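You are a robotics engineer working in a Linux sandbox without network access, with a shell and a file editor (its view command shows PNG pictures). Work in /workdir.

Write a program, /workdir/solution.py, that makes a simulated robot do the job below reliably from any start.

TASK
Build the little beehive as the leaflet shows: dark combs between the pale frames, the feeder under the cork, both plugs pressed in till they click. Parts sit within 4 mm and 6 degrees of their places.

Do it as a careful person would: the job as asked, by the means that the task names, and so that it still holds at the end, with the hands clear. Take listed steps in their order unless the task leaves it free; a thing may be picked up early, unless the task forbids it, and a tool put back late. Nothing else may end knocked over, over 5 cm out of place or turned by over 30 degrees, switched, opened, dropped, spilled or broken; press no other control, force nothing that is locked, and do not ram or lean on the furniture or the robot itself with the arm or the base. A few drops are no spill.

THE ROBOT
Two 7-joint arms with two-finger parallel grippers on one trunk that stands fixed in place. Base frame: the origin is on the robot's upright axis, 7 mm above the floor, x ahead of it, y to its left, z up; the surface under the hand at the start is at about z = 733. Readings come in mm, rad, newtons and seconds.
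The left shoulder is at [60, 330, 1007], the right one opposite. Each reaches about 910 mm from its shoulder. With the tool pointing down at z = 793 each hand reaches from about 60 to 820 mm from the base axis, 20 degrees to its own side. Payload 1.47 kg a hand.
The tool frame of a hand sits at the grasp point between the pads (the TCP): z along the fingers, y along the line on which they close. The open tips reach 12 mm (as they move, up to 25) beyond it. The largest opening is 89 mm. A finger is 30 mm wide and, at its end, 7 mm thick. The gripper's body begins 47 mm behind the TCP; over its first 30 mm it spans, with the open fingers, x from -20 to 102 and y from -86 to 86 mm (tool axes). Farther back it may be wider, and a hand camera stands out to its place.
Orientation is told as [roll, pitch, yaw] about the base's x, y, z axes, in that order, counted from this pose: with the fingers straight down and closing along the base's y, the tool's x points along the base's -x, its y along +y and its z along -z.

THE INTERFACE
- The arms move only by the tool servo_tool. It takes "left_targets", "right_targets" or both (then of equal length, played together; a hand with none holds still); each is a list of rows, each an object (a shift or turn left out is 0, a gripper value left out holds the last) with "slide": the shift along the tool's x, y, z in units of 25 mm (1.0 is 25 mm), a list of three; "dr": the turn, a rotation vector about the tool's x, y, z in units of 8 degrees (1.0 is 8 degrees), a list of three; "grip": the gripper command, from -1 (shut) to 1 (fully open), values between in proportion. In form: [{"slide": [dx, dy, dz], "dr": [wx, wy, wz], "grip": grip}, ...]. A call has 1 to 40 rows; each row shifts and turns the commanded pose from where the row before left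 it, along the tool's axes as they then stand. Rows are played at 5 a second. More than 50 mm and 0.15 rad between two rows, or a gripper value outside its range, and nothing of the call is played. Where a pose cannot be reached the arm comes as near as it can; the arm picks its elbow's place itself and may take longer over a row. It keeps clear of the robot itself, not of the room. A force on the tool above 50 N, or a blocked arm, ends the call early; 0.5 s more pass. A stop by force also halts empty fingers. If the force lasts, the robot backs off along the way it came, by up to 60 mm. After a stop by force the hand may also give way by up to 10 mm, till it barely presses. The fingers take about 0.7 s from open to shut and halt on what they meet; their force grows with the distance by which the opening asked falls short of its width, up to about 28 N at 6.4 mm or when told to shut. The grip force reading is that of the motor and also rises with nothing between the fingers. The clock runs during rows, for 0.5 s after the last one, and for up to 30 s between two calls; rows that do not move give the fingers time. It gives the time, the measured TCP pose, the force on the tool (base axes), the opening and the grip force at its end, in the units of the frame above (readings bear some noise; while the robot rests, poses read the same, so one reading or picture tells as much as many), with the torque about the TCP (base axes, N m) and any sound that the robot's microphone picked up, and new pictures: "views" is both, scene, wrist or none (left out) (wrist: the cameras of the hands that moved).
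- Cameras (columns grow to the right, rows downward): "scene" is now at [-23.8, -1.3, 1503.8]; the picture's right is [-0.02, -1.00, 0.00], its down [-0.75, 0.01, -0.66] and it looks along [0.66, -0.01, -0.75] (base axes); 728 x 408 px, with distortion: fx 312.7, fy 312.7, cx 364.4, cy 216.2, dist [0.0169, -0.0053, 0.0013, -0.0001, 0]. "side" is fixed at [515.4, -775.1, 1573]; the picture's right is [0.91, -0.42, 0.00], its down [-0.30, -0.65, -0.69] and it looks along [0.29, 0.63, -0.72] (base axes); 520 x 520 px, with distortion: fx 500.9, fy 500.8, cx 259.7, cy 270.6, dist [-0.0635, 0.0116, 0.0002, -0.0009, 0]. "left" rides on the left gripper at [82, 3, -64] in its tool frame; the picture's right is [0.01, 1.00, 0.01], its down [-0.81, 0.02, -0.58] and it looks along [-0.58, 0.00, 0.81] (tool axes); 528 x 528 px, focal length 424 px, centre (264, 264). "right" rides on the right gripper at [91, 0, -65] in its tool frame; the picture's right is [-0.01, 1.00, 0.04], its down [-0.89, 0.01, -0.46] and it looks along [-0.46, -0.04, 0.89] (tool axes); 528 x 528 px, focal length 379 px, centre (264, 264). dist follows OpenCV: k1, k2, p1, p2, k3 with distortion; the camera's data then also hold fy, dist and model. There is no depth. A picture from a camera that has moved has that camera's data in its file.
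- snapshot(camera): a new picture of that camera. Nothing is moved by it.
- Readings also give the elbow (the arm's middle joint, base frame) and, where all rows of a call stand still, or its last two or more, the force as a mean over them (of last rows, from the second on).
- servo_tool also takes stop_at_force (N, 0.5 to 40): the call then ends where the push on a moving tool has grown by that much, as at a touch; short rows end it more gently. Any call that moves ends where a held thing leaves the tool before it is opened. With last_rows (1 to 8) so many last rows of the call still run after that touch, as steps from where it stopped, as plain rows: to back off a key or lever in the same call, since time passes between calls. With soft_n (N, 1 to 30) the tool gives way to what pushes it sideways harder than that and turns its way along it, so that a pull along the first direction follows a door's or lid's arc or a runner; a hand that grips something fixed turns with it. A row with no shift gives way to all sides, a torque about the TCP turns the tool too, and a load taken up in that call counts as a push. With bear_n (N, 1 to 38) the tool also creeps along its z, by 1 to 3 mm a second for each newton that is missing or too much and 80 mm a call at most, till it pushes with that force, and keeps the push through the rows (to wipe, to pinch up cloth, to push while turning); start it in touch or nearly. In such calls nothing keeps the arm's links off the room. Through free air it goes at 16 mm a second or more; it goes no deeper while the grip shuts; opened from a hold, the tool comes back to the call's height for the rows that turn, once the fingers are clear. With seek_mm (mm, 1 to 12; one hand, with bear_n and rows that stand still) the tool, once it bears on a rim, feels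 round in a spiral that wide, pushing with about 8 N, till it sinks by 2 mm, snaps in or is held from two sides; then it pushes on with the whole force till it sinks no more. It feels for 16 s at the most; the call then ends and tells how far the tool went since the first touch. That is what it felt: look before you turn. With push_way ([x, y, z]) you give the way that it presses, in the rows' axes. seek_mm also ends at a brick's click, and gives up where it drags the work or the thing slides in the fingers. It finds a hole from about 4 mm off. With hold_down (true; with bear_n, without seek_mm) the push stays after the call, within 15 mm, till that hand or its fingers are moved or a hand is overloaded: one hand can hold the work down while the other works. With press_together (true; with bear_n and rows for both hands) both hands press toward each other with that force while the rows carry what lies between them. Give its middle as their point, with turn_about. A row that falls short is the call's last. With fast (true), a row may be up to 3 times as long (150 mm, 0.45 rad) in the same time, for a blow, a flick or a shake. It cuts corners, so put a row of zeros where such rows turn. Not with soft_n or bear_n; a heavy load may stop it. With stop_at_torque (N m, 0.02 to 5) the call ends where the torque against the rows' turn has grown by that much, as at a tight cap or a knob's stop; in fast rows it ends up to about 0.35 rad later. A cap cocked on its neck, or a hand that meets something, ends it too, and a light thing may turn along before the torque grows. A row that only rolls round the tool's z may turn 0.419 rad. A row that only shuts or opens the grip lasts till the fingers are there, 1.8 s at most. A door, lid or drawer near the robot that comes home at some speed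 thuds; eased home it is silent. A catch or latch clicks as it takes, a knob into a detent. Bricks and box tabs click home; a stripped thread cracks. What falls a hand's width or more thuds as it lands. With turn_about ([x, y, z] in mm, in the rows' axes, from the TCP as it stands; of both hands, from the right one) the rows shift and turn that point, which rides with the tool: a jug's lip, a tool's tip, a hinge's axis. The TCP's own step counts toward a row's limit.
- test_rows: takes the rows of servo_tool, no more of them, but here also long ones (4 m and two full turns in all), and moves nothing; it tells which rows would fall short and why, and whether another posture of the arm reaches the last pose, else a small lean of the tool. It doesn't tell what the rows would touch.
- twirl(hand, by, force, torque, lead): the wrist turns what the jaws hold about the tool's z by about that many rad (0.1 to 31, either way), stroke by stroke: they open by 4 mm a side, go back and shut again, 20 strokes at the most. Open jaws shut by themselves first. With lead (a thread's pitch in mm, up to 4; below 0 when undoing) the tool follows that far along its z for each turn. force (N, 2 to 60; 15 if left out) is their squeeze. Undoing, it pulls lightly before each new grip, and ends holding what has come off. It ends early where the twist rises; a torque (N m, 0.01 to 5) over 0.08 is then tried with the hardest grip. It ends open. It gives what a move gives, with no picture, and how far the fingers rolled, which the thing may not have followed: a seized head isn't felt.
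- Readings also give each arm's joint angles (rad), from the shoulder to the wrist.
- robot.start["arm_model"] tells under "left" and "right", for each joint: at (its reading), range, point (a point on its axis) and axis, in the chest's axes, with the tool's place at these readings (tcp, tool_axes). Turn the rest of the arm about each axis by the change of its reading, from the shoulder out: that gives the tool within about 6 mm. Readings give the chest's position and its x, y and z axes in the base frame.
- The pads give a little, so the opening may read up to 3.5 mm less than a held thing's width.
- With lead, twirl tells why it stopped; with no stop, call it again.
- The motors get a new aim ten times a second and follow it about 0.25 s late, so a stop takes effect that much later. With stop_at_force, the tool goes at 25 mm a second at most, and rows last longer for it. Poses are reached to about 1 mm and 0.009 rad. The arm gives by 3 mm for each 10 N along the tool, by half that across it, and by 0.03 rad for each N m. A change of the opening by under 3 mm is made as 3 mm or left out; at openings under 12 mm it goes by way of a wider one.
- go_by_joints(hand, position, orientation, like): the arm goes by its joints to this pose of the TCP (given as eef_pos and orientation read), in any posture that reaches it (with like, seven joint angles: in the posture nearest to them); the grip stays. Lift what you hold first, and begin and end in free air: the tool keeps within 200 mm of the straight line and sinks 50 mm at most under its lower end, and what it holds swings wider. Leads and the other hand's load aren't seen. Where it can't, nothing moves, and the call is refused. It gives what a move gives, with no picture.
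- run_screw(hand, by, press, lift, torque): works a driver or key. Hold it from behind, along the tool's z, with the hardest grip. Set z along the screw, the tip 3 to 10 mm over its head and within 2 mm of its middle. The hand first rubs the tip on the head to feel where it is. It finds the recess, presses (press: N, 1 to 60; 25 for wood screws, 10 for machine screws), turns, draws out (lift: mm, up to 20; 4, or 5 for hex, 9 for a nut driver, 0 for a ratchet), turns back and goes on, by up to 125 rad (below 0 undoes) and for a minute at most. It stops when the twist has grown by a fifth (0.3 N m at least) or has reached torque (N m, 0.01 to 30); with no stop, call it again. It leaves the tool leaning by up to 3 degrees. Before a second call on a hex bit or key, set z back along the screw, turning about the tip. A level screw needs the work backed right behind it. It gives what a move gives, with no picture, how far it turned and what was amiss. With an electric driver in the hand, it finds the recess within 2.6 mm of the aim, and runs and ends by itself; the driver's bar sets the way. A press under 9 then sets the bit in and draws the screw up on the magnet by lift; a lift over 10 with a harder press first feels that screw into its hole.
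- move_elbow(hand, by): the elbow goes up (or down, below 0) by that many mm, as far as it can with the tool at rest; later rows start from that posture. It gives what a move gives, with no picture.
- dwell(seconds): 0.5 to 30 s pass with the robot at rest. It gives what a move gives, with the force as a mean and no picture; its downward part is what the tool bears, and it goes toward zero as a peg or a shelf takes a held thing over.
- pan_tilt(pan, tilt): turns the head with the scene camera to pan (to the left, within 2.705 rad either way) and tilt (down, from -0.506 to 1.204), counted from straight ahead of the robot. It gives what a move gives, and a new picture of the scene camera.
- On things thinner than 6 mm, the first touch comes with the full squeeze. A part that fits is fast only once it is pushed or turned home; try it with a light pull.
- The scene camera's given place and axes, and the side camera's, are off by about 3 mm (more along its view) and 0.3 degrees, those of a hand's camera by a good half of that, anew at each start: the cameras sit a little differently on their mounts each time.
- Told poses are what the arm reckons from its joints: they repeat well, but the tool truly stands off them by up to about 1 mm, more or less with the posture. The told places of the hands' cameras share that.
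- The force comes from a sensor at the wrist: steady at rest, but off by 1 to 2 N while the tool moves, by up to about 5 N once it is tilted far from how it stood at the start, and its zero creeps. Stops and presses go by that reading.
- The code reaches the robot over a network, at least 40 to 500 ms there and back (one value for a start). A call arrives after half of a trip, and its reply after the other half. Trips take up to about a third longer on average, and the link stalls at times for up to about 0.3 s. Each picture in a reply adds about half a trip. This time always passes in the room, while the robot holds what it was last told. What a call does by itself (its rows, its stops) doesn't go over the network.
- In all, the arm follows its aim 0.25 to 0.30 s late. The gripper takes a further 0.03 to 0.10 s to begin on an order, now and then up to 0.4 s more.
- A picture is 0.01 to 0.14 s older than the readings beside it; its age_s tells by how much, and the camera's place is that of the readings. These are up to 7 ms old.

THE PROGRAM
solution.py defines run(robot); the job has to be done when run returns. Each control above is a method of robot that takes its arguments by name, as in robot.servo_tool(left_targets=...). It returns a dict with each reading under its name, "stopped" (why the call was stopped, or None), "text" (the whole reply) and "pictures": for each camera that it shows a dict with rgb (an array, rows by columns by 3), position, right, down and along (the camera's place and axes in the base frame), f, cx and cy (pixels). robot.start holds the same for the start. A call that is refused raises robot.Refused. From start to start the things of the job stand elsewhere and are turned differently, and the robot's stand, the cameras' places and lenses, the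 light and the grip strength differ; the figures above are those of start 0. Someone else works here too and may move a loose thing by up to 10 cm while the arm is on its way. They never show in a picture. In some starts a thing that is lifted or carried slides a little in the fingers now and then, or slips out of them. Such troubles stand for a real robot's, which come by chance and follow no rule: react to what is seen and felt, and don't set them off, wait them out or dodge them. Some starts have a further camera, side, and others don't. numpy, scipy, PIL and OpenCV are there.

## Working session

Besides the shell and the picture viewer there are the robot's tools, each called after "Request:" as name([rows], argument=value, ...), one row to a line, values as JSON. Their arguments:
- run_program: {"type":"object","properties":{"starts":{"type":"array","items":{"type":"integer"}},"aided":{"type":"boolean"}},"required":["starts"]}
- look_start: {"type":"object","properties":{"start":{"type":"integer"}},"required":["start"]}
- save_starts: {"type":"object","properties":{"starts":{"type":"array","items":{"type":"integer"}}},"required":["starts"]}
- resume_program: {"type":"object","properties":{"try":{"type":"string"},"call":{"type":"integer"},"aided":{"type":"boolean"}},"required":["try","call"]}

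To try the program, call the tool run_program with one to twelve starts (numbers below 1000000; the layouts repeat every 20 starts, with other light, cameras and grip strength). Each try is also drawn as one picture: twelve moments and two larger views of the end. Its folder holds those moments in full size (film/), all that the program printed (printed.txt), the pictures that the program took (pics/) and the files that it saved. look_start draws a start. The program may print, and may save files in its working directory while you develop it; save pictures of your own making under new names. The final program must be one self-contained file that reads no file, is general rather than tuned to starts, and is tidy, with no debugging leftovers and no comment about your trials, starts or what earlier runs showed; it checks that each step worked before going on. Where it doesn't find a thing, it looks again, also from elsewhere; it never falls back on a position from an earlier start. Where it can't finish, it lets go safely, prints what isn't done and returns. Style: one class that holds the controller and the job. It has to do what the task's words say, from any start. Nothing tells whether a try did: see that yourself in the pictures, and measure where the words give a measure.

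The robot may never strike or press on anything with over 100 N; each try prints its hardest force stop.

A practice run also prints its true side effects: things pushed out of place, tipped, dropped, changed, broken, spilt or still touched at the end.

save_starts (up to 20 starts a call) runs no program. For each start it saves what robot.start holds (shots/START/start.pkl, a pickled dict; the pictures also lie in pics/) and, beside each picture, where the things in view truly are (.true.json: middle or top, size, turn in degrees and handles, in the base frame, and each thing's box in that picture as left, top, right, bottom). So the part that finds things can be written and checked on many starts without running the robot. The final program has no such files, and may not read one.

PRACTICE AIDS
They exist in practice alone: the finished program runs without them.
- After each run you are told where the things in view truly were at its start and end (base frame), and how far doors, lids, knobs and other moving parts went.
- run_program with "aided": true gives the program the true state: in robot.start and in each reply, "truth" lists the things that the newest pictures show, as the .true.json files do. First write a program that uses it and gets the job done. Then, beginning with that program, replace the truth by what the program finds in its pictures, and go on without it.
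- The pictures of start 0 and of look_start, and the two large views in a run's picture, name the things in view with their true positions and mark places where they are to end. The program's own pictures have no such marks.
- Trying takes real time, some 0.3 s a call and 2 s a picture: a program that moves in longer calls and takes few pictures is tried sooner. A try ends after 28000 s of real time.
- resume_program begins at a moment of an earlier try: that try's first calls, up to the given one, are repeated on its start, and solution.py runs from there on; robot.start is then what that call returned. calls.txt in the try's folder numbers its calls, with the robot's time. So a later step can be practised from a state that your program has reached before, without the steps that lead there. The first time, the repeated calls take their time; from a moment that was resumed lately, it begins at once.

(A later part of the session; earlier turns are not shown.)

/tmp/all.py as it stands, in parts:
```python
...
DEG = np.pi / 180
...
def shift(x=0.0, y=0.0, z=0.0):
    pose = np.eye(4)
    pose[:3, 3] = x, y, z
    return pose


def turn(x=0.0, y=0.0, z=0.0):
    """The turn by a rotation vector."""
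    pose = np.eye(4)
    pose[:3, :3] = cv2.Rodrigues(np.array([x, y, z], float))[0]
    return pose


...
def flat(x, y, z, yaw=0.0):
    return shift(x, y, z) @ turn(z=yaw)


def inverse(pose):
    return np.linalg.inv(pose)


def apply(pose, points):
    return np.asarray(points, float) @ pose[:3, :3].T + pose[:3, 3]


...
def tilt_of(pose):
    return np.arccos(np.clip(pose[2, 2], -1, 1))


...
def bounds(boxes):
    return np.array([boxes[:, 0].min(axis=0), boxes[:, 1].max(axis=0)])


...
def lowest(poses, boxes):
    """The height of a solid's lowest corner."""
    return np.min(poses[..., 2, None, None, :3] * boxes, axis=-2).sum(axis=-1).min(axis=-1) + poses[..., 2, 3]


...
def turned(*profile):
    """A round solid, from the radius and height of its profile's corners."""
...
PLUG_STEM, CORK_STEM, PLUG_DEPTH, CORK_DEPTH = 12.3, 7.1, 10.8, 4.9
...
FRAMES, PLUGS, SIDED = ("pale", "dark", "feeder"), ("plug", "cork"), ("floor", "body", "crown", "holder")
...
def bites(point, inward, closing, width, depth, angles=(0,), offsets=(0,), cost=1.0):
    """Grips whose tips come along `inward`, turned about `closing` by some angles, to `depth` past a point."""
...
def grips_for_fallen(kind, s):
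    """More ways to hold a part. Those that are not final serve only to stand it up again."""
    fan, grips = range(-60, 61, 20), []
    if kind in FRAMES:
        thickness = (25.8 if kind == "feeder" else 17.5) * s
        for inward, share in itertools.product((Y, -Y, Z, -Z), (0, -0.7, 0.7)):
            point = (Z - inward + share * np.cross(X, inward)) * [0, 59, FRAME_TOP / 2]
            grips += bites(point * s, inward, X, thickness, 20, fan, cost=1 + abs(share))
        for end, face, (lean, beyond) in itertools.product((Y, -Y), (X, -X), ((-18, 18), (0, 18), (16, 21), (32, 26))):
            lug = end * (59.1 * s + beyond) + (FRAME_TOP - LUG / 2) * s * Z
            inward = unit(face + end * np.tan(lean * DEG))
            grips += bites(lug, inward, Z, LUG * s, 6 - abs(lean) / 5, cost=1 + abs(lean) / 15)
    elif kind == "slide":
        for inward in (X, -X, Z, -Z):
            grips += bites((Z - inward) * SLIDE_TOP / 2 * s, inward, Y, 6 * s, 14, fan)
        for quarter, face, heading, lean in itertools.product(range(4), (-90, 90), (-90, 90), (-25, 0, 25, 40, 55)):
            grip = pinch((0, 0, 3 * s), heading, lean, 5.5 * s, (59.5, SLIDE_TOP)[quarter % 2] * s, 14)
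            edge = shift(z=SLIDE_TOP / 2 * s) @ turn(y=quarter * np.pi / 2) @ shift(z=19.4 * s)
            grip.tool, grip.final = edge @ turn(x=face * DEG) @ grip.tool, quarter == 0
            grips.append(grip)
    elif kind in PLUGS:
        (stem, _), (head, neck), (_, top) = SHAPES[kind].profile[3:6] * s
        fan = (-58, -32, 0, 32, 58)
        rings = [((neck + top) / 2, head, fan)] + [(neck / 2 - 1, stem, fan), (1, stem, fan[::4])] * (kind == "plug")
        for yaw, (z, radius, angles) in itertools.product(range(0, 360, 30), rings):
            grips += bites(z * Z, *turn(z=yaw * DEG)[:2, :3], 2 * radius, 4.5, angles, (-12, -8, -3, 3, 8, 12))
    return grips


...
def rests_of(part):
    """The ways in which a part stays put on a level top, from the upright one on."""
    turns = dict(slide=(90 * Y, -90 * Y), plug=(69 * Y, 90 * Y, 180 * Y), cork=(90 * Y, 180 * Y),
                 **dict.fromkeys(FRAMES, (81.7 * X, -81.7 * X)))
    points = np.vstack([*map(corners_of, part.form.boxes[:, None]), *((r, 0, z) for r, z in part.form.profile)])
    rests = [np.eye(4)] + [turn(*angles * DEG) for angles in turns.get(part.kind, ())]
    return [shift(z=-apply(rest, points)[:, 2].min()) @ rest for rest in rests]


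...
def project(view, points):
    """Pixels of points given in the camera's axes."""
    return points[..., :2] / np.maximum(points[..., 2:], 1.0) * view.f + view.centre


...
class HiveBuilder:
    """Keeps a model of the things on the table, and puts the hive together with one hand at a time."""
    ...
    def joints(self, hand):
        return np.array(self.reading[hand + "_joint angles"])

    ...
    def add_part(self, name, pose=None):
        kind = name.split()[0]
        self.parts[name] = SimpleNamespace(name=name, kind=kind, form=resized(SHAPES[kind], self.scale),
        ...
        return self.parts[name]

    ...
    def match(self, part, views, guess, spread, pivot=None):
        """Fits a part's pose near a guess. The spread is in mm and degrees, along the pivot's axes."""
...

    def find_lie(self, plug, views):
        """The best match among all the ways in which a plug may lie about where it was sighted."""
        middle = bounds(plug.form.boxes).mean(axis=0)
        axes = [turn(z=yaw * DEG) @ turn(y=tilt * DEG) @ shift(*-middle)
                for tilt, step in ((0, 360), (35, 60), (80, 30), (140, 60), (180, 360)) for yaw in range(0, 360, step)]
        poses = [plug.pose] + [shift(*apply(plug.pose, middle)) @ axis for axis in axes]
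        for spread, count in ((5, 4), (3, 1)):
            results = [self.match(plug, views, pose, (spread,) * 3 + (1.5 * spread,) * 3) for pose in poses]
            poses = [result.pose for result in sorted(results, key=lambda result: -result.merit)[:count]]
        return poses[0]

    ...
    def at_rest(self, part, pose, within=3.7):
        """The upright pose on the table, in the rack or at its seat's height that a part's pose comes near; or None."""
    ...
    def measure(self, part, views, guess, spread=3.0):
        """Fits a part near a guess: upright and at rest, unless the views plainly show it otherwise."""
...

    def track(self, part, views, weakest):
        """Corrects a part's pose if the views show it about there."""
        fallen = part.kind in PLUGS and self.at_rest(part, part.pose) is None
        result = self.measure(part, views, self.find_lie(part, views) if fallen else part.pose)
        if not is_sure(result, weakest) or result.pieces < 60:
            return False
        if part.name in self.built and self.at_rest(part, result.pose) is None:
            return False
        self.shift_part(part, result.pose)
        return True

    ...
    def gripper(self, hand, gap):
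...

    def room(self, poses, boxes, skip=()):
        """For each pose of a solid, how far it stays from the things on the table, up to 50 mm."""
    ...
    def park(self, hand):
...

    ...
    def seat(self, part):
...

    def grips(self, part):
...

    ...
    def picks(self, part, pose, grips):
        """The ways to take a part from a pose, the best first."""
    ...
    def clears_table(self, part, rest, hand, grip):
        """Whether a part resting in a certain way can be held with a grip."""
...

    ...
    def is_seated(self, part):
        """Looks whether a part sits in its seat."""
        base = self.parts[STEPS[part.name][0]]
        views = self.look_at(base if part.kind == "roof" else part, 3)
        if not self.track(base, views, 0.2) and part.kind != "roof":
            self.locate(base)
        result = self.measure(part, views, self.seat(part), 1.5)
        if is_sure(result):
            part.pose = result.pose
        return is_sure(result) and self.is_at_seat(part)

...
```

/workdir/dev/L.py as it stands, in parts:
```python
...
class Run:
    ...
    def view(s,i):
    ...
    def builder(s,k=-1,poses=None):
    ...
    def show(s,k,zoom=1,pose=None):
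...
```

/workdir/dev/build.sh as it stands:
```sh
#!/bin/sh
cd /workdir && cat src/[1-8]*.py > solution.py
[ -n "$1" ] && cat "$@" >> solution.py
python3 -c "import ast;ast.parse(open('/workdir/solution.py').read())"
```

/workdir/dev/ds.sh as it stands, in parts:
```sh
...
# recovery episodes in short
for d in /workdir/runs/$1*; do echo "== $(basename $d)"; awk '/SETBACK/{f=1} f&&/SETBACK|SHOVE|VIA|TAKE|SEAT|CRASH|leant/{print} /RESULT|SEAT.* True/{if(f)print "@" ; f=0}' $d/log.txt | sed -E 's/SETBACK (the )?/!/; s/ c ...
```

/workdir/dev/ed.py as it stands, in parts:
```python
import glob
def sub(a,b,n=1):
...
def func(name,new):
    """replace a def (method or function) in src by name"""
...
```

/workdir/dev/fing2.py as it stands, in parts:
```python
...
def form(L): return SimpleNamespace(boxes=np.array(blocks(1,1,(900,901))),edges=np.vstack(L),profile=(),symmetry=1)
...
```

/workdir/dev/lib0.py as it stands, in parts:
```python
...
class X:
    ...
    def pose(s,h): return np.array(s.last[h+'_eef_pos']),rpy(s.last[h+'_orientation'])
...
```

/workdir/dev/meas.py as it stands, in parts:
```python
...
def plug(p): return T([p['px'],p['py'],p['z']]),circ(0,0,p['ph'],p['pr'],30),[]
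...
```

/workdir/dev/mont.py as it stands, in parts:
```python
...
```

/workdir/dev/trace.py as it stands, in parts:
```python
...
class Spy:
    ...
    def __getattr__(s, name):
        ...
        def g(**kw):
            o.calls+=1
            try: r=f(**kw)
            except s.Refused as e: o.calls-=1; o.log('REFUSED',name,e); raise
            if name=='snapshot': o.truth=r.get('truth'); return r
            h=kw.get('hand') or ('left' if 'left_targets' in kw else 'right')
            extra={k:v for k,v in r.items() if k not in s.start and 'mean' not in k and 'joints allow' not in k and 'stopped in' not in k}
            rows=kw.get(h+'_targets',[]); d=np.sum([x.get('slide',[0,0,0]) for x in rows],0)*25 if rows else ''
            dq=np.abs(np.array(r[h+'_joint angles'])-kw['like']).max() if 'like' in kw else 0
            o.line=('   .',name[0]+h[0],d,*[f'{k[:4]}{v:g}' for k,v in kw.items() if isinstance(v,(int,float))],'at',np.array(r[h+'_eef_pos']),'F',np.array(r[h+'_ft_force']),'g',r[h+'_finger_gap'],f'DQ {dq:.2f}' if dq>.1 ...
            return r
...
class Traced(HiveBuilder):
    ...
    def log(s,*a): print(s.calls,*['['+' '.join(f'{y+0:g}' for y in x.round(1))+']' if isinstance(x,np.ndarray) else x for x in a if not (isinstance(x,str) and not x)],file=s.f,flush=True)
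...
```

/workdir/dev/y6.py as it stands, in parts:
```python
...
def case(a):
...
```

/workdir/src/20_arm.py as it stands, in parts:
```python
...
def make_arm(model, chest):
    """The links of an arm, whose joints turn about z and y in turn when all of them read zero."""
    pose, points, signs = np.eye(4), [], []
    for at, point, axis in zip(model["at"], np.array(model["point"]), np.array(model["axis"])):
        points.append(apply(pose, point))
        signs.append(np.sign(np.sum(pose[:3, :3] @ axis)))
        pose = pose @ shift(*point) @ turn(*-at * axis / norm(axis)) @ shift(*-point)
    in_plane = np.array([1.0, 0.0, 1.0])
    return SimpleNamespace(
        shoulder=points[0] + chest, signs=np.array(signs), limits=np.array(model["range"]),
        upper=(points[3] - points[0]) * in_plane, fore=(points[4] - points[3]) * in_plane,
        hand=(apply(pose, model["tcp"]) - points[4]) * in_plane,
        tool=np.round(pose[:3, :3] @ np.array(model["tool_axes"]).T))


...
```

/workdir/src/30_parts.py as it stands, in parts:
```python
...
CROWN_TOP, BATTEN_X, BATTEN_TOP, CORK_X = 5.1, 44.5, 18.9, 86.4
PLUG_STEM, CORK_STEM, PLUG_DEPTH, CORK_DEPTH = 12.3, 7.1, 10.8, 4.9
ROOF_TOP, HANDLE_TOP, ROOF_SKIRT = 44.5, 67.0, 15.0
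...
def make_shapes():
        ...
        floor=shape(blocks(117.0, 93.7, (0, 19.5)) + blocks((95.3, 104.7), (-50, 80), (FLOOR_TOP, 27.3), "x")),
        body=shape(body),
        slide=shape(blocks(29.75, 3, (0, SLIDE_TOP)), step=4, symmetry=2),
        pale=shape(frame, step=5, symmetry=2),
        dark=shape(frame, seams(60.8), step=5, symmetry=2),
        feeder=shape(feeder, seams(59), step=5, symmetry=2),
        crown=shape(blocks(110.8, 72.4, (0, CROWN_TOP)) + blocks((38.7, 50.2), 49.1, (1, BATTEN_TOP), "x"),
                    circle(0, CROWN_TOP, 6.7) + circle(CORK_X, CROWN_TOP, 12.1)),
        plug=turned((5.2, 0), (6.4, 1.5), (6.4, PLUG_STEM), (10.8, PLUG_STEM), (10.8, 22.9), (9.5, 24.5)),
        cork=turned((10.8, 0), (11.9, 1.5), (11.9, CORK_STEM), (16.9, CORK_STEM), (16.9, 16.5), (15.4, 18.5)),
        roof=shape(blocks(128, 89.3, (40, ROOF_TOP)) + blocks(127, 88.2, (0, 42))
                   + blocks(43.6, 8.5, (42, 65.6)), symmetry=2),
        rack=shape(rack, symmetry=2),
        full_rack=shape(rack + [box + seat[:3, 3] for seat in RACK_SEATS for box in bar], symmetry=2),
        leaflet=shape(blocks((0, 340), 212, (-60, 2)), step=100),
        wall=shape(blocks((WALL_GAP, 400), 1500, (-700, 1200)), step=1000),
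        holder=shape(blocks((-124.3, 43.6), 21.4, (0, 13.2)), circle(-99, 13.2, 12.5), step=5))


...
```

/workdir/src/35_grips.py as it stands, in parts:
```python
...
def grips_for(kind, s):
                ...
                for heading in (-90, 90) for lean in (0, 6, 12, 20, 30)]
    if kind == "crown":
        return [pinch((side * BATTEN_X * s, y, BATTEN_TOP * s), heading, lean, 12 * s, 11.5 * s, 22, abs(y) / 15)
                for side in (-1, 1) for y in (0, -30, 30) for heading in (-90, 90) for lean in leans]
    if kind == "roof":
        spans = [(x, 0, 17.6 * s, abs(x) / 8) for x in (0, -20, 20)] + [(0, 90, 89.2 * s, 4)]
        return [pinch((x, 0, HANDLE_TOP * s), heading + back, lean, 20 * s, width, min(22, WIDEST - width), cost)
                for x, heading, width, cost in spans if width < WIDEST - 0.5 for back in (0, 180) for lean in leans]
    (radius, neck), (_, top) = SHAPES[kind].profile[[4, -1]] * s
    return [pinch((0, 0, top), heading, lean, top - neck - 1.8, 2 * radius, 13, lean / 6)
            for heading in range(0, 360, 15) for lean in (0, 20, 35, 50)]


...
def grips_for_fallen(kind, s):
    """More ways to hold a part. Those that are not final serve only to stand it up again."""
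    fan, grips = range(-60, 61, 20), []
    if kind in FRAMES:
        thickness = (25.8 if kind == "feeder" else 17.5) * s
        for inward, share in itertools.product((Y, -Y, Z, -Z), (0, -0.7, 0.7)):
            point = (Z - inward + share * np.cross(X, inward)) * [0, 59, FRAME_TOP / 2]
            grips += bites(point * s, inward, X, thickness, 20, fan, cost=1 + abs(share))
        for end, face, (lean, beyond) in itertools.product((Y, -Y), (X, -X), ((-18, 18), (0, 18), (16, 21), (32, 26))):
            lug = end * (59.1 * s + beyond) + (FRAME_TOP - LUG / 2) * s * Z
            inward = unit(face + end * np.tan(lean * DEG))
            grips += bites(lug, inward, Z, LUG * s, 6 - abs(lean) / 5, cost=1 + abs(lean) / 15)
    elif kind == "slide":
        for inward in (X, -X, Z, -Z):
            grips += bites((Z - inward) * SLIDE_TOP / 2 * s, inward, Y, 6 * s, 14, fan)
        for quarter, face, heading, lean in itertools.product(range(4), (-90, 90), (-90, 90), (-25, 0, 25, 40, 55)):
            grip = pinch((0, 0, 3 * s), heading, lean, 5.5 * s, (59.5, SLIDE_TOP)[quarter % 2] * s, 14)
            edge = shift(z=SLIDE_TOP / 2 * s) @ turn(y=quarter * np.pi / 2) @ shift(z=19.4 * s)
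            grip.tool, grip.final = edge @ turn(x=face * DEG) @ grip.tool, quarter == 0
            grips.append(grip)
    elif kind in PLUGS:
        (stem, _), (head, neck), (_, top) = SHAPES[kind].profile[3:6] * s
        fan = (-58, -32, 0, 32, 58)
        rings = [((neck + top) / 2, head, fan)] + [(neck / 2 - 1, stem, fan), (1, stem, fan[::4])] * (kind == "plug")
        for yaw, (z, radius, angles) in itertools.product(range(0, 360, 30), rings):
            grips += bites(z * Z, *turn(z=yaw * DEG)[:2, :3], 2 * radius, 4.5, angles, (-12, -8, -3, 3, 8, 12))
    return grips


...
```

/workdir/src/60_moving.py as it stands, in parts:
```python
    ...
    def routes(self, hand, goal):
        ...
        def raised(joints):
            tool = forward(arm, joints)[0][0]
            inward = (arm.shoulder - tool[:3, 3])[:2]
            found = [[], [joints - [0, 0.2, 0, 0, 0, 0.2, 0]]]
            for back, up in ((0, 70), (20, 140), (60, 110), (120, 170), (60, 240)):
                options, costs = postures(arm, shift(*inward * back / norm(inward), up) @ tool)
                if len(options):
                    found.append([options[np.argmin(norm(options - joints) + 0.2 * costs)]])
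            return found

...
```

View /workdir/v/a.png

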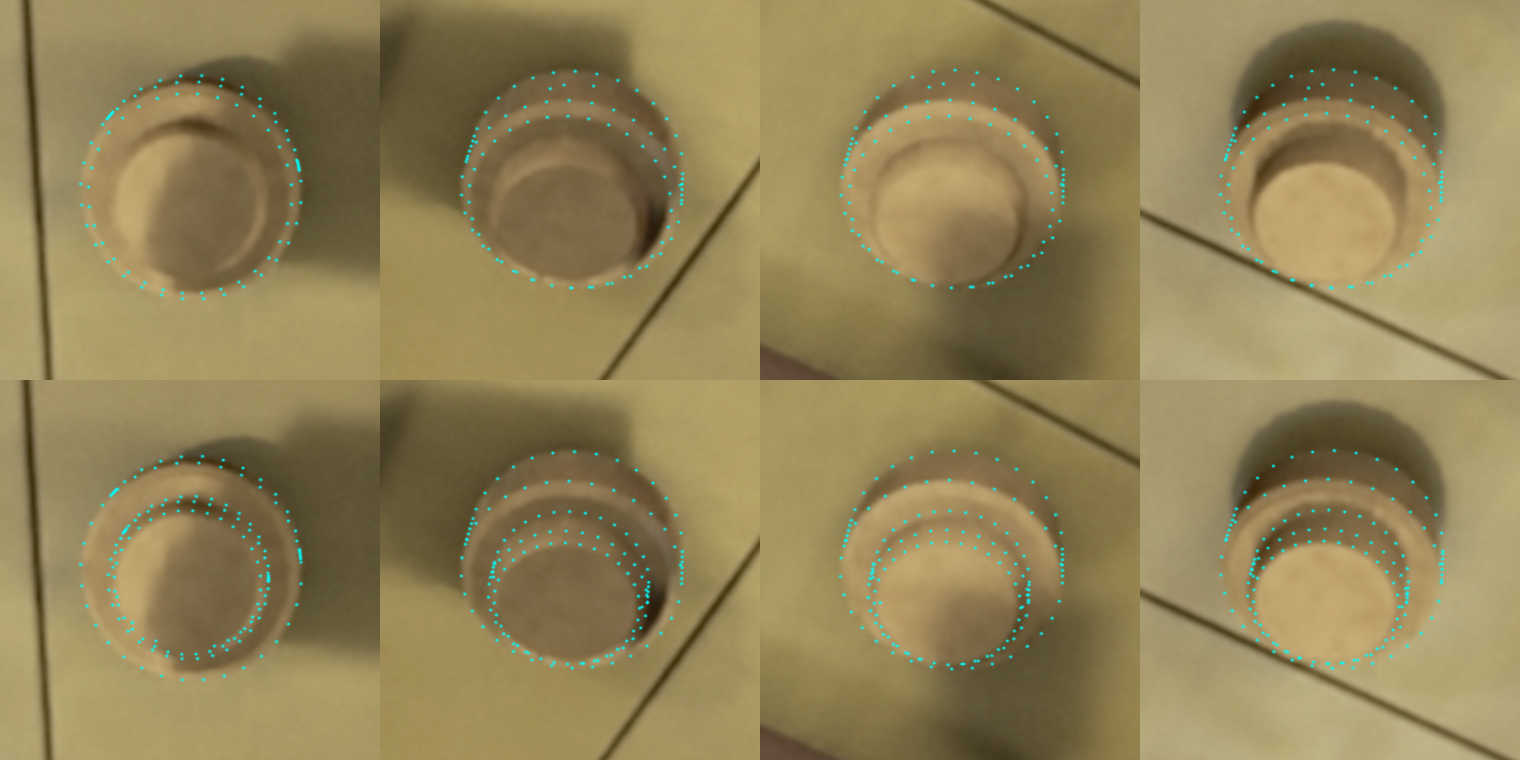

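```bash
cd /workdir; cat runs/03[45]*/log.txt | grep -c '\. g[lr]'; grep -E 'DQ|REFUSED' runs/03[45]*/log.txt | sed -E 's/runs\///; s/\/log.txt//; s/F \[[^]]*\]//; s/off \[.*//; s/ +/ /g' | cut -c1-170 | head -50
```

```text
4264
034_start121:35 . gr at [515.5 -12.8 972.8] g 88.9 DQ 0.15 
034_start121:115 . gl at [444.8 97.7 942.5] g 70.9 DQ 0.34 
034_start121:255 . gr at [454.4 -52.9 1001.5] g 88.9 DQ 0.16 
034_start121:352 . gr at [373.1 -2.1 1063.2] g 88.9 DQ 0.19 
034_start121:382 . gl at [352.1 -45.7 1039.4] g 88.9 DQ 0.24 
034_start121:384 . gl at [480 83.2 1039.9] g 88.9 DQ 0.34 
034_start121:458 . gl at [386.6 -41.9 1063.6] g 88.9 DQ 0.33 
034_start121:462 . gl at [427.7 287.8 830.7] g 88.9 DQ 0.26 
034_start121:548 . gr at [371.7 -11.8 976.6] g 88.9 DQ 0.16 
034_start122:156 . gr at [369 51.3 997] g 88.8 DQ 0.16 
034_start122:351 . gl at [427.2 7.9 1107] g 88.8 DQ 0.22 
034_start123:157 . gr at [415.4 -38.1 994.2] g 88.8 DQ 0.18 
034_start123:190 . gr at [440.9 -13.3 991.4] g 88.8 DQ 0.19 
034_start123:251 . gr at [458.6 -19.3 1049.3] g 28.3 DQ 0.21 
034_start124:223 . gr at [420.8 63.1 984.8] g 29.7 DQ 0.18 
034_start124:326 . gr at [427.1 -15.8 985.1] g 88.8 DQ 0.36 
034_start125:123 . gl at [607.3 147.6 897.6] g 88.3 DQ 0.18 
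034_start125:312 . gr at [401.6 -13.2 982.9] g 20.3 DQ 0.24 
034_start125:317 . gr at [423.7 -20.8 981.9] g 88.8 DQ 0.42 
034_start125:349 . gr at [434.4 -18.9 1065.6] g 88.8 DQ 0.16 
034_start125:402 . gl at [420.3 218.7 813.8] g 44.0 DQ 0.18 
034_start125:431 . gl at [386.1 -18.4 963.9] g 88.8 DQ 0.28 
034_start126:126 . gl at [473 54.4 946.9] g 88.8 DQ 0.30 
034_start126:157 . gr at [398.8 -3.3 997.8] g 88.3 DQ 0.40 
034_start126:185 . gr at [385.8 32.3 997.9] g 29.7 DQ 0.32 
034_start126:188 . gr at [417.9 8.5 997.5] g 88.8 DQ 0.22 
034_start127:47 . gr at [450.9 37.6 1011.1] g 37.1 DQ 0.21 
034_start127:50 . gr at [462.7 -130 929.9] g 88.9 DQ 0.18 
034_start127:70 . gr at [349.4 40.8 1004.3] g 88.9 DQ 0.26 
034_start127:102 . gr at [439.2 -62.5 1004.4] g 88.9 DQ 0.27 
034_start127:155 . gr at [403.1 -18.1 1101.5] g 88.9 DQ 0.18 
034_start127:348 . gr at [403.2 2.7 1007.8] g 88.5 DQ 0.57 
034_start127:377 . gr at [393.4 13.2 1005.3] g 88.9 DQ 0.69 
034_start127:379 . gr at [371.8 25.6 1005.6] g 88.9 DQ 0.50 
034_start127:492 . gl at [383.5 25.7 962] g 0.0 DQ 0.19 
034_start131:87 . gr at [416 -9.8 1115.9] g 88.8 DQ 0.28 
034_start131:193 . gr at [432 -42.8 1014.5] g 88.8 DQ 0.48 
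034_start131:259 . gr at [476.4 -117.2 946.4] g 88.8 DQ 0.16 
034_start131:468 . gl at [496.4 130 1086.8] g 88.8 DQ 0.15 
034_start135:70 . gr at [452.4 -62 966.7] g 88.9 DQ 0.31 
034_start135:74 . gr at [421.9 6.2 967] g 88.9 DQ 0.18 
034_start135:111 . gr at [398.1 19.9 1107.9] g 88.9 DQ 0.37 
034_start135:249 . gr at [442.6 -37.1 1015.7] g 28.7 DQ 0.53 
034_start135:515 . gl at [531.2 286.5 1056.6] g 88.9 DQ 0.21 
034_start135:525 . gl at [435.7 43 1100.1] g 88.9 DQ 0.24 
035_start140:282 . gr at [467.2 -49.8 984.9] g 88.9 DQ 0.21 
035_start140:311 . gr at [479.4 -53.5 982.7] g 88.9 DQ 0.16 
035_start140:525 . gl at [423 23.3 1051] g 88.9 DQ 0.31 
035_start140:535 . gl at [419.3 58.8 970.9] g 88.9 DQ 0.16 
035_start141:92 . gr at [419.2 5.5 1080.7] g 89.0 DQ 0.23 
```

```bash
cd /workdir && grep -E 'DQ (0\.[7-9]|[1-9])|REFUSED' runs/03[345]*/log.txt | sed -E 's/runs\///; s/\/log.txt//; s/F \[[^]]*\]//; s/off \[.*//; s/ +/ /g' | cut -c1-100 | head -24; cat > dev/q6.py <<'E'


def run(robot):
    b=HiveBuilder(robot); f=open('log.txt','w'); np.set_printoptions(precision=2,suppress=True)
    def go(q):
        t=b.reading['time']; a=b.joints('right')
        try: b.go('right',np.array(q))
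        except Exception as e: return f'[{str(e)[-50:]}]'
        return f"{np.abs(b.joints('right')-q).max():.2f}/{b.reading['time']-t:.1f}s"
    b.park('left'); b.park('right')
    for q5 in (0.52,0):
      for q7 in (0.17,0.8,1.57,2.8):
        home=[0.01,-.1,-.21,2.3,-.51,.46,1.3]; out=[]
        for q6 in (-.8,-1.0,-1.2,-1.32,-1.42,-1.52):
            go(home); out.append(go([.09,.1,-.02,2.82,q5,q6,q7]))
        print(q5,q7,*out,file=f,flush=True)
E
sh dev/build.sh dev/q6.py
```

```text
033_start110:73 REFUSED go_by_joints it found no way there; nothing moved
033_start110:74 REFUSED go_by_joints it found no way there; nothing moved
033_start110:75 REFUSED go_by_joints it found no way there; nothing moved
033_start111:606 . gl at [463.9 152.2 948.3] g 88.7 DQ 1.33 {'stops so far': '1, the hardest at 70 N
033_start111:607 . gl at [433.7 107.8 895.4] g 89.3 DQ 1.06 the force on the tool passed its limit a
033_start111:608 . gl at [444.2 60.6 892.9] g 88.7 DQ 1.01 the force on the tool passed its limit at
033_start111:656 . gl at [434.2 142.6 1258] g 88.7 DQ 0.88 {'stops so far': '3, the hardest at 77 N'
033_start113:227 . gr at [431.5 -34.2 999.3] g 88.7 DQ 0.93 
035_start141:714 REFUSED go_by_joints it found no way there; nothing moved
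035_start141:714 REFUSED go_by_joints it found no way there; nothing moved
035_start141:715 REFUSED go_by_joints it found no way there; nothing moved
035_start141:716 REFUSED go_by_joints it found no way there; nothing moved
035_start141:717 REFUSED go_by_joints it found no way there; nothing moved
035_start141:718 REFUSED go_by_joints it found no way there; nothing moved
035_start141:720 REFUSED go_by_joints it found no way there; nothing moved
035_start141:908 REFUSED go_by_joints it found no way there; nothing moved
035_start141:909 REFUSED go_by_joints it found no way there; nothing moved
035_start141:910 REFUSED go_by_joints it found no way there; nothing moved
035_start141:911 REFUSED go_by_joints it found no way there; nothing moved
035_start141:912 REFUSED go_by_joints it found no way there; nothing moved
035_start141:913 REFUSED go_by_joints it found no way there; nothing moved
035_start141:915 REFUSED go_by_joints it found no way there; nothing moved
035_start141:1008 REFUSED go_by_joints it found no way there; nothing moved
035_start141:1008 REFUSED go_by_joints it found no way there; nothing moved
```

Request:
run_program(starts=[148], aided=true)

```text
start 148: the program ran to its end; ended at 311 s after 99 calls; force stops 0; side effects: none; picture: runs/036_start148/film.png
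truly, at the start (base frame, mm): hive floor middle [629.0, -81.0, 754.0], turned -28.0 degrees; yellow hive body middle [897.0, -364.0, 797.0], turned 90.0 degrees; pale wax frame middle [727.0, -456.0, 803.0], turned -88.0 degrees; dark comb frame middle [721.0, -237.0, 803.0], turned -88.0 degrees; dark comb frame middle [726.0, -412.0, 803.0], turned -88.0 degrees; dark comb frame middle [725.0, -369.0, 803.0], turned -88.0 degrees; pale wax frame middle [724.0, -325.0, 803.0], turned -88.0 degrees; green feeder middle [722.0, -281.0, 803.0], turned -88.0 degrees; crown board middle [880.0, -113.0, 750.0], turned -80.0 degrees; blue entrance slide middle [640.0, 187.0, 768.0], turned -88.0 degrees; zinc hive roof middle [820.0, 271.0, 773.0], turned 67.0 degrees; cork bung middle [566.0, 168.0, 749.0], turned -18.0 degrees; red cell plug middle [656.0, 95.0, 752.0], turned 16.0 degrees
truly, at the end (base frame, mm): hive floor middle [629.0, -81.0, 754.0], turned -28.0 degrees; yellow hive body middle [897.0, -364.0, 797.0], turned 90.0 degrees; pale wax frame middle [727.0, -456.0, 803.0], turned -88.0 degrees; dark comb frame middle [721.0, -237.0, 803.0], turned -88.0 degrees; dark comb frame middle [726.0, -412.0, 803.0], turned -88.0 degrees; dark comb frame middle [725.0, -369.0, 803.0], turned -88.0 degrees; pale wax frame middle [724.0, -325.0, 803.0], turned -88.0 degrees; green feeder middle [722.0, -281.0, 803.0], turned -88.0 degrees; crown board middle [880.0, -113.0, 750.0], turned -80.0 degrees; blue entrance slide middle [640.0, 187.0, 768.0], turned -88.0 degrees; zinc hive roof middle [820.0, 271.0, 773.0], turned 67.0 degrees; cork bung middle [566.0, 168.0, 749.0], turned -18.0 degrees; red cell plug middle [656.0, 95.0, 752.0], turned 16.0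 degrees
```

```bash
cd /workdir && cat runs/036*/log.txt
```

```text
0.52 0.17 0.01/2.3s 0.12/2.6s 1.25/3.0s 1.74/3.7s 1.73/3.4s 3.18/5.4s
0.52 0.8 0.04/2.4s 0.01/2.5s 1.11/2.8s 1.75/3.4s 1.79/2.9s 3.26/5.1s
0.52 1.57 0.02/2.3s 0.05/2.6s 1.27/2.9s 2.34/4.7s 3.21/3.9s 3.16/4.1s
0.52 2.8 0.01/2.6s 0.01/2.6s 1.24/2.9s 2.46/4.8s 3.18/3.4s 3.17/3.3s
0 0.17 0.14/2.3s 0.06/2.5s 1.61/3.0s 1.66/3.1s 1.83/4.0s [it found no way there; nothing moved]
0 0.8 0.02/2.3s 0.11/3.3s 1.53/3.2s 1.75/3.5s 1.77/3.8s [it found no way there; nothing moved]
0 1.57 0.04/2.3s 0.01/2.5s 1.64/3.1s 1.85/4.5s 3.06/5.0s [it found no way there; nothing moved]
0 2.8 0.05/2.7s 0.03/2.7s 1.59/3.3s 2.97/4.9s 3.06/4.9s [it found no way there; nothing moved]
```

```bash
cd /workdir; cat > dev/e5.py <<'E'
from ed import *
sub('''    in_plane = np.array([1.0, 0.0, 1.0])
''','''    in_plane, limits = np.array([1.0, 0.0, 1.0]), np.array(model["range"])
    limits[5, 0] = -1.1  # the robot takes no posture with the wrist bent back further
''')
sub('limits=np.array(model["range"]),','limits=limits,')
sub('''            found = [[], [joints - [0, 0.2, 0, 0, 0, 0.2, 0]]]
''','''            found = [[], [np.maximum(joints - [0, 0.2, 0, 0, 0, 0.2, 0], arm.limits[:, 0] + 0.1)]]
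''')
sub('''        plug=turned((5.2, 0), (6.4, 1.5), (6.4, PLUG_STEM), (10.8, PLUG_STEM), (10.8, 22.9), (9.5, 24.5)),
        cork=turned((10.8, 0), (11.9, 1.5), (11.9, CORK_STEM), (16.9, CORK_STEM), (16.9, 16.5), (15.4, 18.5)),
''','''        plug=turned((5.2, 0), (6.4, 1.5), (6.4, PLUG_DEPTH),
                    (9.5, PLUG_DEPTH), (10.8, 12.3), (10.8, 22.9), (9.5, 24.5)),
        cork=turned((10.8, 0), (11.9, 1.5), (11.9, CORK_DEPTH),
                    (15.0, CORK_DEPTH), (16.9, 7.1), (16.9, 16.5), (15.4, 18.5)),
''')
sub('PLUG_STEM, CORK_STEM, PLUG_DEPTH, CORK_DEPTH = 12.3, 7.1, 10.8, 4.9','PLUG_DEPTH, CORK_DEPTH = 10.8, 4.9')
sub('SHAPES[kind].profile[[4, -1]] * s','SHAPES[kind].profile[[5, -1]] * s')
sub('SHAPES[kind].profile[3:6] * s','SHAPES[kind].profile[[3, 5, 6]] * s')
sub("""f'DQ {dq:.2f}' if dq>.15 else ''""","""f"DQ {dq:.2f} {np.round(kw['like'],2).tolist()} {np.round(r[h+'_joint angles'],2).tolist()}" if dq>.3 else ''""")
sub("""o.log('REFUSED',name,e)""","""o.log('REFUSED',name,e,kw.get('hand'),np.array(kw.get('position',0.)).reshape(-1),np.round(kw.get('like',0),2).tolist())""")
E
dev/py e5.py; cat > dev/z7.py <<'E'
from y6 import *
for a in sys.argv[1:]:
  b,p=case(a)
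  for k in range(2):
    G=b.grips(p); P=b.picks(p,p.pose,G); able=[k for k in P if b.clears_table(p,np.eye(4),k.hand,k.grip)]
    print(a,p.pose[2,:3],round(lowest(p.pose,p.form.boxes)-b.table,1),len(G),len(P),len(able))
    A=[(round(lowest(p.pose@g.tool,b.gripper(h,g.opening))-b.table,1),round(lowest(g.tool,b.gripper(h,g.width)),1),round(180-tilt_of(p.pose@g.tool)/DEG)) for h,g in G if h=='left' and b.clears_table(p,np.eye(4),h,g)]
    print('  ',np.array(sorted(A)[::-1][:6]).tolist())
    ax=p.pose[:3,2]; p.pose=flat(*p.pose[:3,3],np.arctan2(ax[1],ax[0]))@turn(y=tilt_of(p.pose))
E
dev/py z7.py 035_start143,cork,609 035_start143,cork,676 035_start148,cork,622 035_start141,cork,1244 035_start143,plug,411 035_start148,plug,415 035_start148,plug,451
```

```text
035_start143,cork,609 [-1. -0.  0.] 1.5 1632 46 5
   [[5.9, -1.2, 58.0], [5.7, -0.6, 32.0], [3.0, 3.7, 32.0], [0.9, 7.1, 32.0], [0.8, 2.0, 58.0], [-3.4, 4.6, 58.0]]
035_start143,cork,609 [-1.  0.  0.] 1.5 1632 46 5
   [[5.9, -1.2, 58.0], [5.7, -0.6, 32.0], [3.1, 3.7, 32.0], [0.9, 7.1, 32.0], [0.8, 2.0, 58.0], [-3.4, 4.6, 58.0]]
035_start143,cork,676 [-1.  0.  0.] 0.7 1632 51 4
   [[5.0, -1.2, 58.0], [4.8, -0.6, 32.0], [2.2, 3.7, 32.0], [0.1, 7.1, 32.0], [-0.1, 2.0, 58.0], [-4.3, 4.6, 58.0]]
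035_start143,cork,676 [-1.  0.  0.] 0.7 1632 52 5
   [[5.1, -1.2, 58.0], [4.9, -0.6, 32.0], [2.3, 3.7, 32.0], [0.2, 7.1, 32.0], [0.0, 2.0, 58.0], [-4.2, 4.6, 58.0]]
035_start148,cork,622 [-1.  0. -0.] 1.2 1632 34 5
   [[6.0, -0.9, 58.0], [5.8, -0.3, 32.0], [3.2, 3.9, 32.0], [1.0, 7.3, 32.0], [0.9, 2.2, 58.0], [-1.5, 8.6, 40.0]]
035_start148,cork,622 [-1.  0. -0.] 1.2 1632 34 5
   [[6.0, -0.9, 58.0], [5.8, -0.3, 32.0], [3.2, 3.9, 32.0], [1.1, 7.3, 32.0], [0.9, 2.2, 58.0], [-1.5, 8.6, 40.0]]
035_start141,cork,1244 [-0.99 -0.01 -0.14] -1.0 1632 46 1
   [[0.0, 0.1, 40.0], [-1.4, -0.6, 66.0], [-3.2, 4.3, 40.0], [-5.8, 7.7, 40.0], [-6.8, 2.6, 66.0], [-10.4, -0.6, 70.0]]
035_start141,cork,1244 [-0.99  0.   -0.14] -1.0 1632 46 1
   [[0.2, 0.1, 40.0], [-1.2, -0.6, 66.0], [-3.0, 4.3, 40.0], [-5.6, 7.7, 40.0], [-6.7, 2.6, 66.0], [-10.6, 0.1, 49.0]]
035_start143,plug,411 [-0.94  0.09  0.33] -0.4 2128 7 0
   [[5.1, -0.5, 39.0], [3.7, -0.5, 39.0], [2.8, -0.2, 14.0], [2.6, 1.6, 39.0], [1.5, 4.9, 14.0], [1.2, 1.6, 39.0]]
035_start143,plug,411 [-0.94  0.    0.33] -0.2 2128 5 0
   [[7.2, -0.5, 39.0], [6.2, -0.5, 39.0], [4.9, -0.2, 13.0], [4.7, 1.6, 39.0], [3.7, 1.6, 39.0], [3.6, 4.9, 13.0]]
035_start148,plug,415 [-0.94  0.07  0.34] 0.5 2128 2 0
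   [[6.5, -0.1, 38.0], [6.5, -0.1, 38.0], [4.4, 0.2, 13.0], [4.1, 2.0, 38.0], [4.1, 2.0, 38.0], [3.1, 5.3, 13.0]]
035_start148,plug,415 [-0.94  0.    0.34] 0.6 2128 6 0
   [[8.3, -0.1, 38.0], [8.3, -0.1, 38.0], [6.1, 0.2, 12.0], [5.8, 2.0, 38.0], [5.8, 2.0, 38.0], [4.9, 5.3, 12.0]]
035_start148,plug,451 [-0.93 -0.    0.36] 0.6 2128 45 15
   [[8.2, -0.1, 37.0], [8.2, -0.1, 37.0], [6.3, 0.2, 11.0], [5.8, 2.0, 37.0], [5.8, 2.0, 37.0], [5.2, 5.3, 11.0]]
035_start148,plug,451 [-0.93  0.    0.36] 0.6 2128 45 15
   [[8.3, -0.1, 37.0], [8.3, -0.1, 37.0], [6.4, 0.2, 11.0], [5.9, 2.0, 37.0], [5.9, 2.0, 37.0], [5.3, 5.3, 11.0]]
```

```bash
cd /workdir && cat > dev/e6.py <<'E'
from ed import *
sub('''        fan = (-58, -32, 0, 32, 58)
        rings = [((neck + top) / 2, head, fan)] + [(neck / 2 - 1, stem, fan), (1, stem, fan[::4])] * (kind == "plug")
        for yaw, (z, radius, angles) in itertools.product(range(0, 360, 30), rings):
            grips += bites(z * Z, *turn(z=yaw * DEG)[:2, :3], 2 * radius, 4.5, angles, (-12, -8, -3, 3, 8, 12))
''','''        rings = [((neck + top) / 2, head, (-58, -45, -32, 0, 32, 45, 58))]
        if kind == "plug":
            rings += [(neck / 2 - 1, stem, (-58, -32, 0, 32, 58)), (1, stem, (-58, 58))]
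        for yaw, (z, radius, angles) in itertools.product(range(0, 360, 30), rings):
            grips += bites(z * Z, *turn(z=yaw * DEG)[:2, :3], 2 * radius, 4, angles, (-11, -6, -2, 2, 6, 11))
''')
sub('cork=(90 * Y, 180 * Y)','cork=(98 * Y, 180 * Y)')
func('find_lie','''
    def find_lie(self, plug, views, guess):
        """The best match among all the ways in which a plug may lie about where it was sighted."""
        middle = bounds(plug.form.boxes).mean(axis=0)
        axes = [turn(z=yaw * DEG) @ turn(y=tilt * DEG) @ shift(*-middle)
                for tilt, step in ((0, 360), (35, 60), (80, 30), (140, 60), (180, 360)) for yaw in range(0, 360, step)]
        flipped = guess @ shift(z=plug.form.profile[[4, -1], 1].sum()) @ turn(y=np.pi)
        poses = [guess, flipped] + [shift(*apply(guess, middle)) @ axis for axis in axes]
        for spread, count in ((5, 4), (3, 1)):
            results = [self.match(plug, views, pose, (spread,) * 3 + (1.5 * spread,) * 3) for pose in poses]
            results.sort(key=lambda result: (lowest(result.pose, plug.form.boxes) < self.table - 2.5, -result.merit))
            poses = [result.pose for result in results[:count]]
        return poses[0]
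''')
sub('''    def track(self, part, views, weakest):
        """Corrects a part's pose if the views show it about there."""
        fallen = part.kind in PLUGS and self.at_rest(part, part.pose) is None
        result = self.measure(part, views, self.find_lie(part, views) if fallen else part.pose)
''','''    def examine(self, part, views, guess, spread=3.0):
        """Measures a part in close views. A plug that may have fallen is tried in every lie."""
        if part.kind in PLUGS and (self.setbacks or self.at_rest(part, guess) is None):
            guess = self.find_lie(part, views, guess)
        return self.measure(part, views, guess, spread)

    def track(self, part, views, weakest):
        """Corrects a part's pose if the views show it about there."""
        result = self.examine(part, views, part.pose)
''')
sub('''        result = self.measure(part, views, self.seat(part), 1.5)''','''        result = self.examine(part, views, self.seat(part), 1.5)''')
E
dev/py e6.py; cat > dev/z8.py <<'E'
from L import *
for tag in sys.argv[1:]:
    r=Run(tag); seen={}
    for k,m in enumerate(r.ms):
        if m['name'] in PLUGS and 2<=len(m['views'])<=4 and m['q']>.36:
            key=(m['name'],m['views'][0])
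            if key not in seen or (m['q']-.3)*m['n']>(r.ms[seen[key]]['q']-.3)*r.ms[seen[key]]['n']: seen[key]=k
    out=[]
    for (n,_),k in seen.items():
        m=r.ms[k]; b=r.builder(poses=m['poses']); b.built=['floor']; p=b.parts.get(n) or b.add_part(n); V=[r.view(i) for i in m['views']]
        T=b.find_lie(p,V,m['pose']); S=(3,3,3,4,4,4)
        a=b.match(p,V,T,S); f=b.match(p,V,T@shift(z=p.form.profile[[4,-1],1].sum())@turn(y=np.pi),S)
        t0,t1=tilt_of(m['pose'])/DEG,tilt_of(T)/DEG
        out.append(f"{n[0]}{t1:.0f}{'!was%.0f'%t0 if abs(t0-t1)>10 else ''}:{a.quality-m['q']:+.2f},{a.merit:.0f}/{f.merit:.0f}")
    print(tag[-3:],*out,flush=True)
E
(timeout 560 dev/py z8.py 035_start147 035_start140 035_start141 035_start144 035_start145 > /tmp/a.txt 2>&1 &) ; timeout 560 dev/py z8.py 034_start120 034_start121 034_start122 034_start123 034_start124 034_start125 034_start126 034_start131 034_start135; sleep 20; cat /tmp/a.txt
```

```text
120 c1:-0.00,82/28 p1:+0.01,68/25 p0:-0.00,95/46 c1:-0.00,52/-0 c1:-0.00,97/10
121 p175!was4:-0.14,80/72 p4:+0.00,76/74 p91:-0.04,108/82 p89:-0.01,87/61 p70:-0.04,95/63 p1:+0.00,95/85 p1:-0.00,77/1 c1:-0.00,61/34 c1:+0.00,104/20
122 p1:+0.00,60/41 p1:+0.00,88/46 c2:+0.00,56/18 c0:+0.02,61/20 c0:+0.00,88/14
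123 p1:-0.00,53/21 p1:+0.00,62/31 p1:+0.01,69/29 c1:+0.00,60/-3 c1:+0.00,80/1
124 p0:+0.00,74/31 p0:+0.00,80/32 c1:+0.00,57/-1 c0:+0.01,71/-1
125 p1:+0.02,71/48 p1:+0.00,85/28 c2:-0.00,54/4 c1:+0.01,86/10
126 p4:+0.00,43/26 p3:+0.00,41/11 p0:+0.01,98/49 c2:+0.01,53/16 c1:+0.00,61/-8
131 p1:+0.00,56/39 c1:+0.00,62/17 p1:+0.00,68/45 p1:+0.00,59/33 c0:+0.01,52/23 c0:+0.00,79/17
135 p1:+0.01,69/40 p1:+0.00,66/40 c1:+0.00,66/5 p0:+0.00,68/22 c1:-0.01,57/2 c0:-0.00,79/-1
147 p2:+0.00,52/11 p1:-0.00,37/-10 p180:-0.03,110/45 p92:-0.02,44/1 p1:+0.00,48/-10 p2:-0.01,76/16 c1:-0.00,43/4 c180!was1:-0.07,93/72 c180!was1:-0.13,112/91 c180!was1:-0.10,113/83 c179!was1:-0.10,114/81 c179!was1:-0.11,118/88 c179!was0:-0.10,94/74 c1:-0.00,72/72 c179!was1:-0.10,116/82
140 c0:-0.01,74/34 p1:+0.01,62/42 p179:-0.04,152/68 p93:-0.03,89/56 p1:-0.00,118/75 p1:+0.00,83/65 c0:+0.00,37/11 c1:-0.00,93/16 c0:+0.00,97/32
141 p5:-0.00,53/30 p5:+0.01,59/20 c2:+0.00,58/15 c179:-0.00,192/119 c99:-0.01,75/46 c99:+0.02,101/69 c0:-0.00,91/10 c1:+0.01,80/9
144 p1:+0.00,86/41 p180:-0.04,221/117 p90:-0.06,89/53 p90:-0.04,95/57 p91:-0.03,109/54 p90:-0.04,98/61 p1:-0.00,108/48 p1:+0.01,83/31 c1:+0.01,70/19 c0:-0.00,140/52 c0:+0.01,120/68 c0:+0.00,115/43
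145 p2:+0.00,30/26 p180:-0.02,116/62 p71:-0.03,56/49 p1:-0.00,67/47 p0:+0.01,89/17 c1:-0.00,42/4 c1:-0.00,77/-3 c1:+0.00,57/-6
```

```bash
cd /workdir && cat > dev/e7.py <<'E'
from ed import *
sub('''        plug=turned((5.2, 0), (6.4, 1.5), (6.4, PLUG_DEPTH),
                    (9.5, PLUG_DEPTH), (10.8, 12.3), (10.8, 22.9), (9.5, 24.5)),
''','''        plug=turned((5.2, 0), (6.4, 1.5), (6.4, 12.3), (10.8, 12.3), (10.8, 22.9), (9.5, 24.5)),
''')
sub('SHAPES[kind].profile[[5, -1]] * s','SHAPES[kind].profile[[-4, -1]] * s')
sub('SHAPES[kind].profile[[3, 5, 6]] * s','SHAPES[kind].profile[[2, -4, -3]] * s')
func('find_lie','''
    def find_lie(self, plug, views, guess):
        """The best match among all the ways in which a plug may lie about where it was sighted."""
        def rank(result):
            height = lowest(result.pose, plug.form.boxes) - self.table
            borne = -2.5 < height and min(height, self.room(result.pose[None], plug.form.boxes, [plug])[0]) < 4.5
            return (result.quality - 0.25) * result.pieces * (1 if borne else 0.5)

        middle = bounds(plug.form.boxes).mean(axis=0)
        axes = [turn(z=yaw * DEG) @ turn(y=tilt * DEG) @ shift(*-middle)
                for tilt, step in ((0, 360), (35, 60), (80, 30), (140, 60), (180, 360)) for yaw in range(0, 360, step)]
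        flipped = guess @ shift(z=plug.form.profile[-4:-2, 1].sum()) @ turn(y=np.pi)
        poses = [guess, flipped] + [shift(*apply(guess, middle)) @ axis for axis in axes]
        for spread, count in ((5, 4), (3, 1)):
            results = [self.match(plug, views, pose, (spread,) * 3 + (1.5 * spread,) * 3) for pose in poses]
            poses = [result.pose for result in sorted(results, key=rank, reverse=True)[:count]]
        return poses[0]
''')
E
dev/py e7.py; sed -i 's/profile\[\[4,-1\],1\]/profile[-4:-2,1]/; s/:{a.quality-m\[.q.\]:+.2f},{a.merit:.0f}\/{f.merit:.0f}//; s/^        a=b.match.*//' dev/z8.py; (timeout 570 dev/py z8.py 035_start147 035_start140 035_start141 035_start142 035_start143 035_start144 035_start145 035_start146 035_start148 033_start111 > /tmp/a.txt 2>&1 &) ; timeout 560 dev/py z8.py 034_start12{0,1,2,3,4,5,6,7} 034_start131 034_start135 033_start1{08,09,10,12,13,14,15,16,17,18,19} | tr '\n' ';'; sleep 45; echo; cat /tmp/a.txt
```

```text
120 c1 p0 p0 c1 c1;121 p4 p4 p91 p89 p70 p1 p1 c1 c1;122 p1 p1 c2 c0 c0;123 p1 p1 p1 c1 c1;124 p1 p0 c1 c0;125 p1 p1 c2 c1;126 p4 p3 p0 c2 c1;127 p2 p1 p1 c1 c1;131 p1 c1 p1 p1 c0 c0;135 p1 p1 c1 p1 c1 c0;108 p0 p1 c0 c0;109 p0 p1 p0 c0 c0;110 p0 p1 p1 p2 c0 c1;112 p1 p0 p0 c1 c1 c1 c1;113 p1 p2 p0 c0 c0;114 p3 p0 c0 c1;115 p1 p1 c0 p1 c1 c1;116 p3 p1 c0 c1;117 p3 p0 p2 c21!was10 c21 c0;118 p3 p1 p2 c1 c0;119 p1 p1 c0 c0;
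147 p2 p1 p180 p91 p1 p2 c1 c180!was1 c180!was1 c180!was1 c179!was1 c179!was1 c179!was0 c179!was1 c179!was1
140 c0 p1 p179 p92 p1 p1 c0 c1 c0
141 p5 p5 c2 c179 c99 c99 c0 c1
142 p1 p0 p180 p94 p2 p0 c1 c179 c180 c178 c179 c177!was156 c179 c179 c98 c0 c1
143 p1 p0 p71 p70 p1 p0 c0 c180 c180 c98 c98 c98 c98 c97 c99
144 p1 p180 p90 p91 p91 p88 p1 p1 c1 c0 c0 c0
145 p2 p180 p70 p1 p1 c1 c1 c1
146 p4 p3 p70 p1 p0 c0 c1 c1 c0
148 p44!was2 p70 p70 p1 p0 c1 c179 c98 c98 c179 c98 c99 c99
```

```bash
cd /workdir && tail -1 /tmp/a.txt; cat > dev/z9.py <<'E'
from L import *
r=Run('035_start148'); k=[k for k,m in enumerate(r.ms) if m['name']=='plug' and len(m['views'])==2][0]; m=r.ms[k]
b=r.builder(poses=m['poses']); b.built=['floor']; p=b.parts['plug']; V=[r.view(i) for i in m['views']]; T=b.find_lie(p,V,m['pose']); ims=[]
for P in (m['pose'],T):
    a=b.match(p,V,P,(3,3,3,4.5,4.5,4.5)); print(a.quality,a.pieces,a.weakest,tilt_of(a.pose)/DEG,lowest(a.pose,p.form.boxes)-b.table)
    for im,v in zip(r.show(k,3,P),V):
        c=(project(v,apply(inverse(v.pose)@m['pose'],[0,0,9]))*3); ims.append(cv2.getRectSubPix(im,(300,300),tuple(map(float,c))))
cv2.imwrite('../v/a.png',np.hstack(ims))
E
dev/py z9.py
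```

```text
111 p1 c1 p1 p70!was94 p71!was96 p70!was96 p70!was94 p70!was102 p71!was97 p70!was105 p70 p92!was167 p89!was170 p90!was70 p88!was53 p90!was47 p89
0.5917138369593967 148.17464739623372 0.5308659419489195 2.5139570722433042 6.299874268285407
0.4892881199837392 164.76309610422857 0.24084583955571862 44.95330299579285 -2.40901947708619
```

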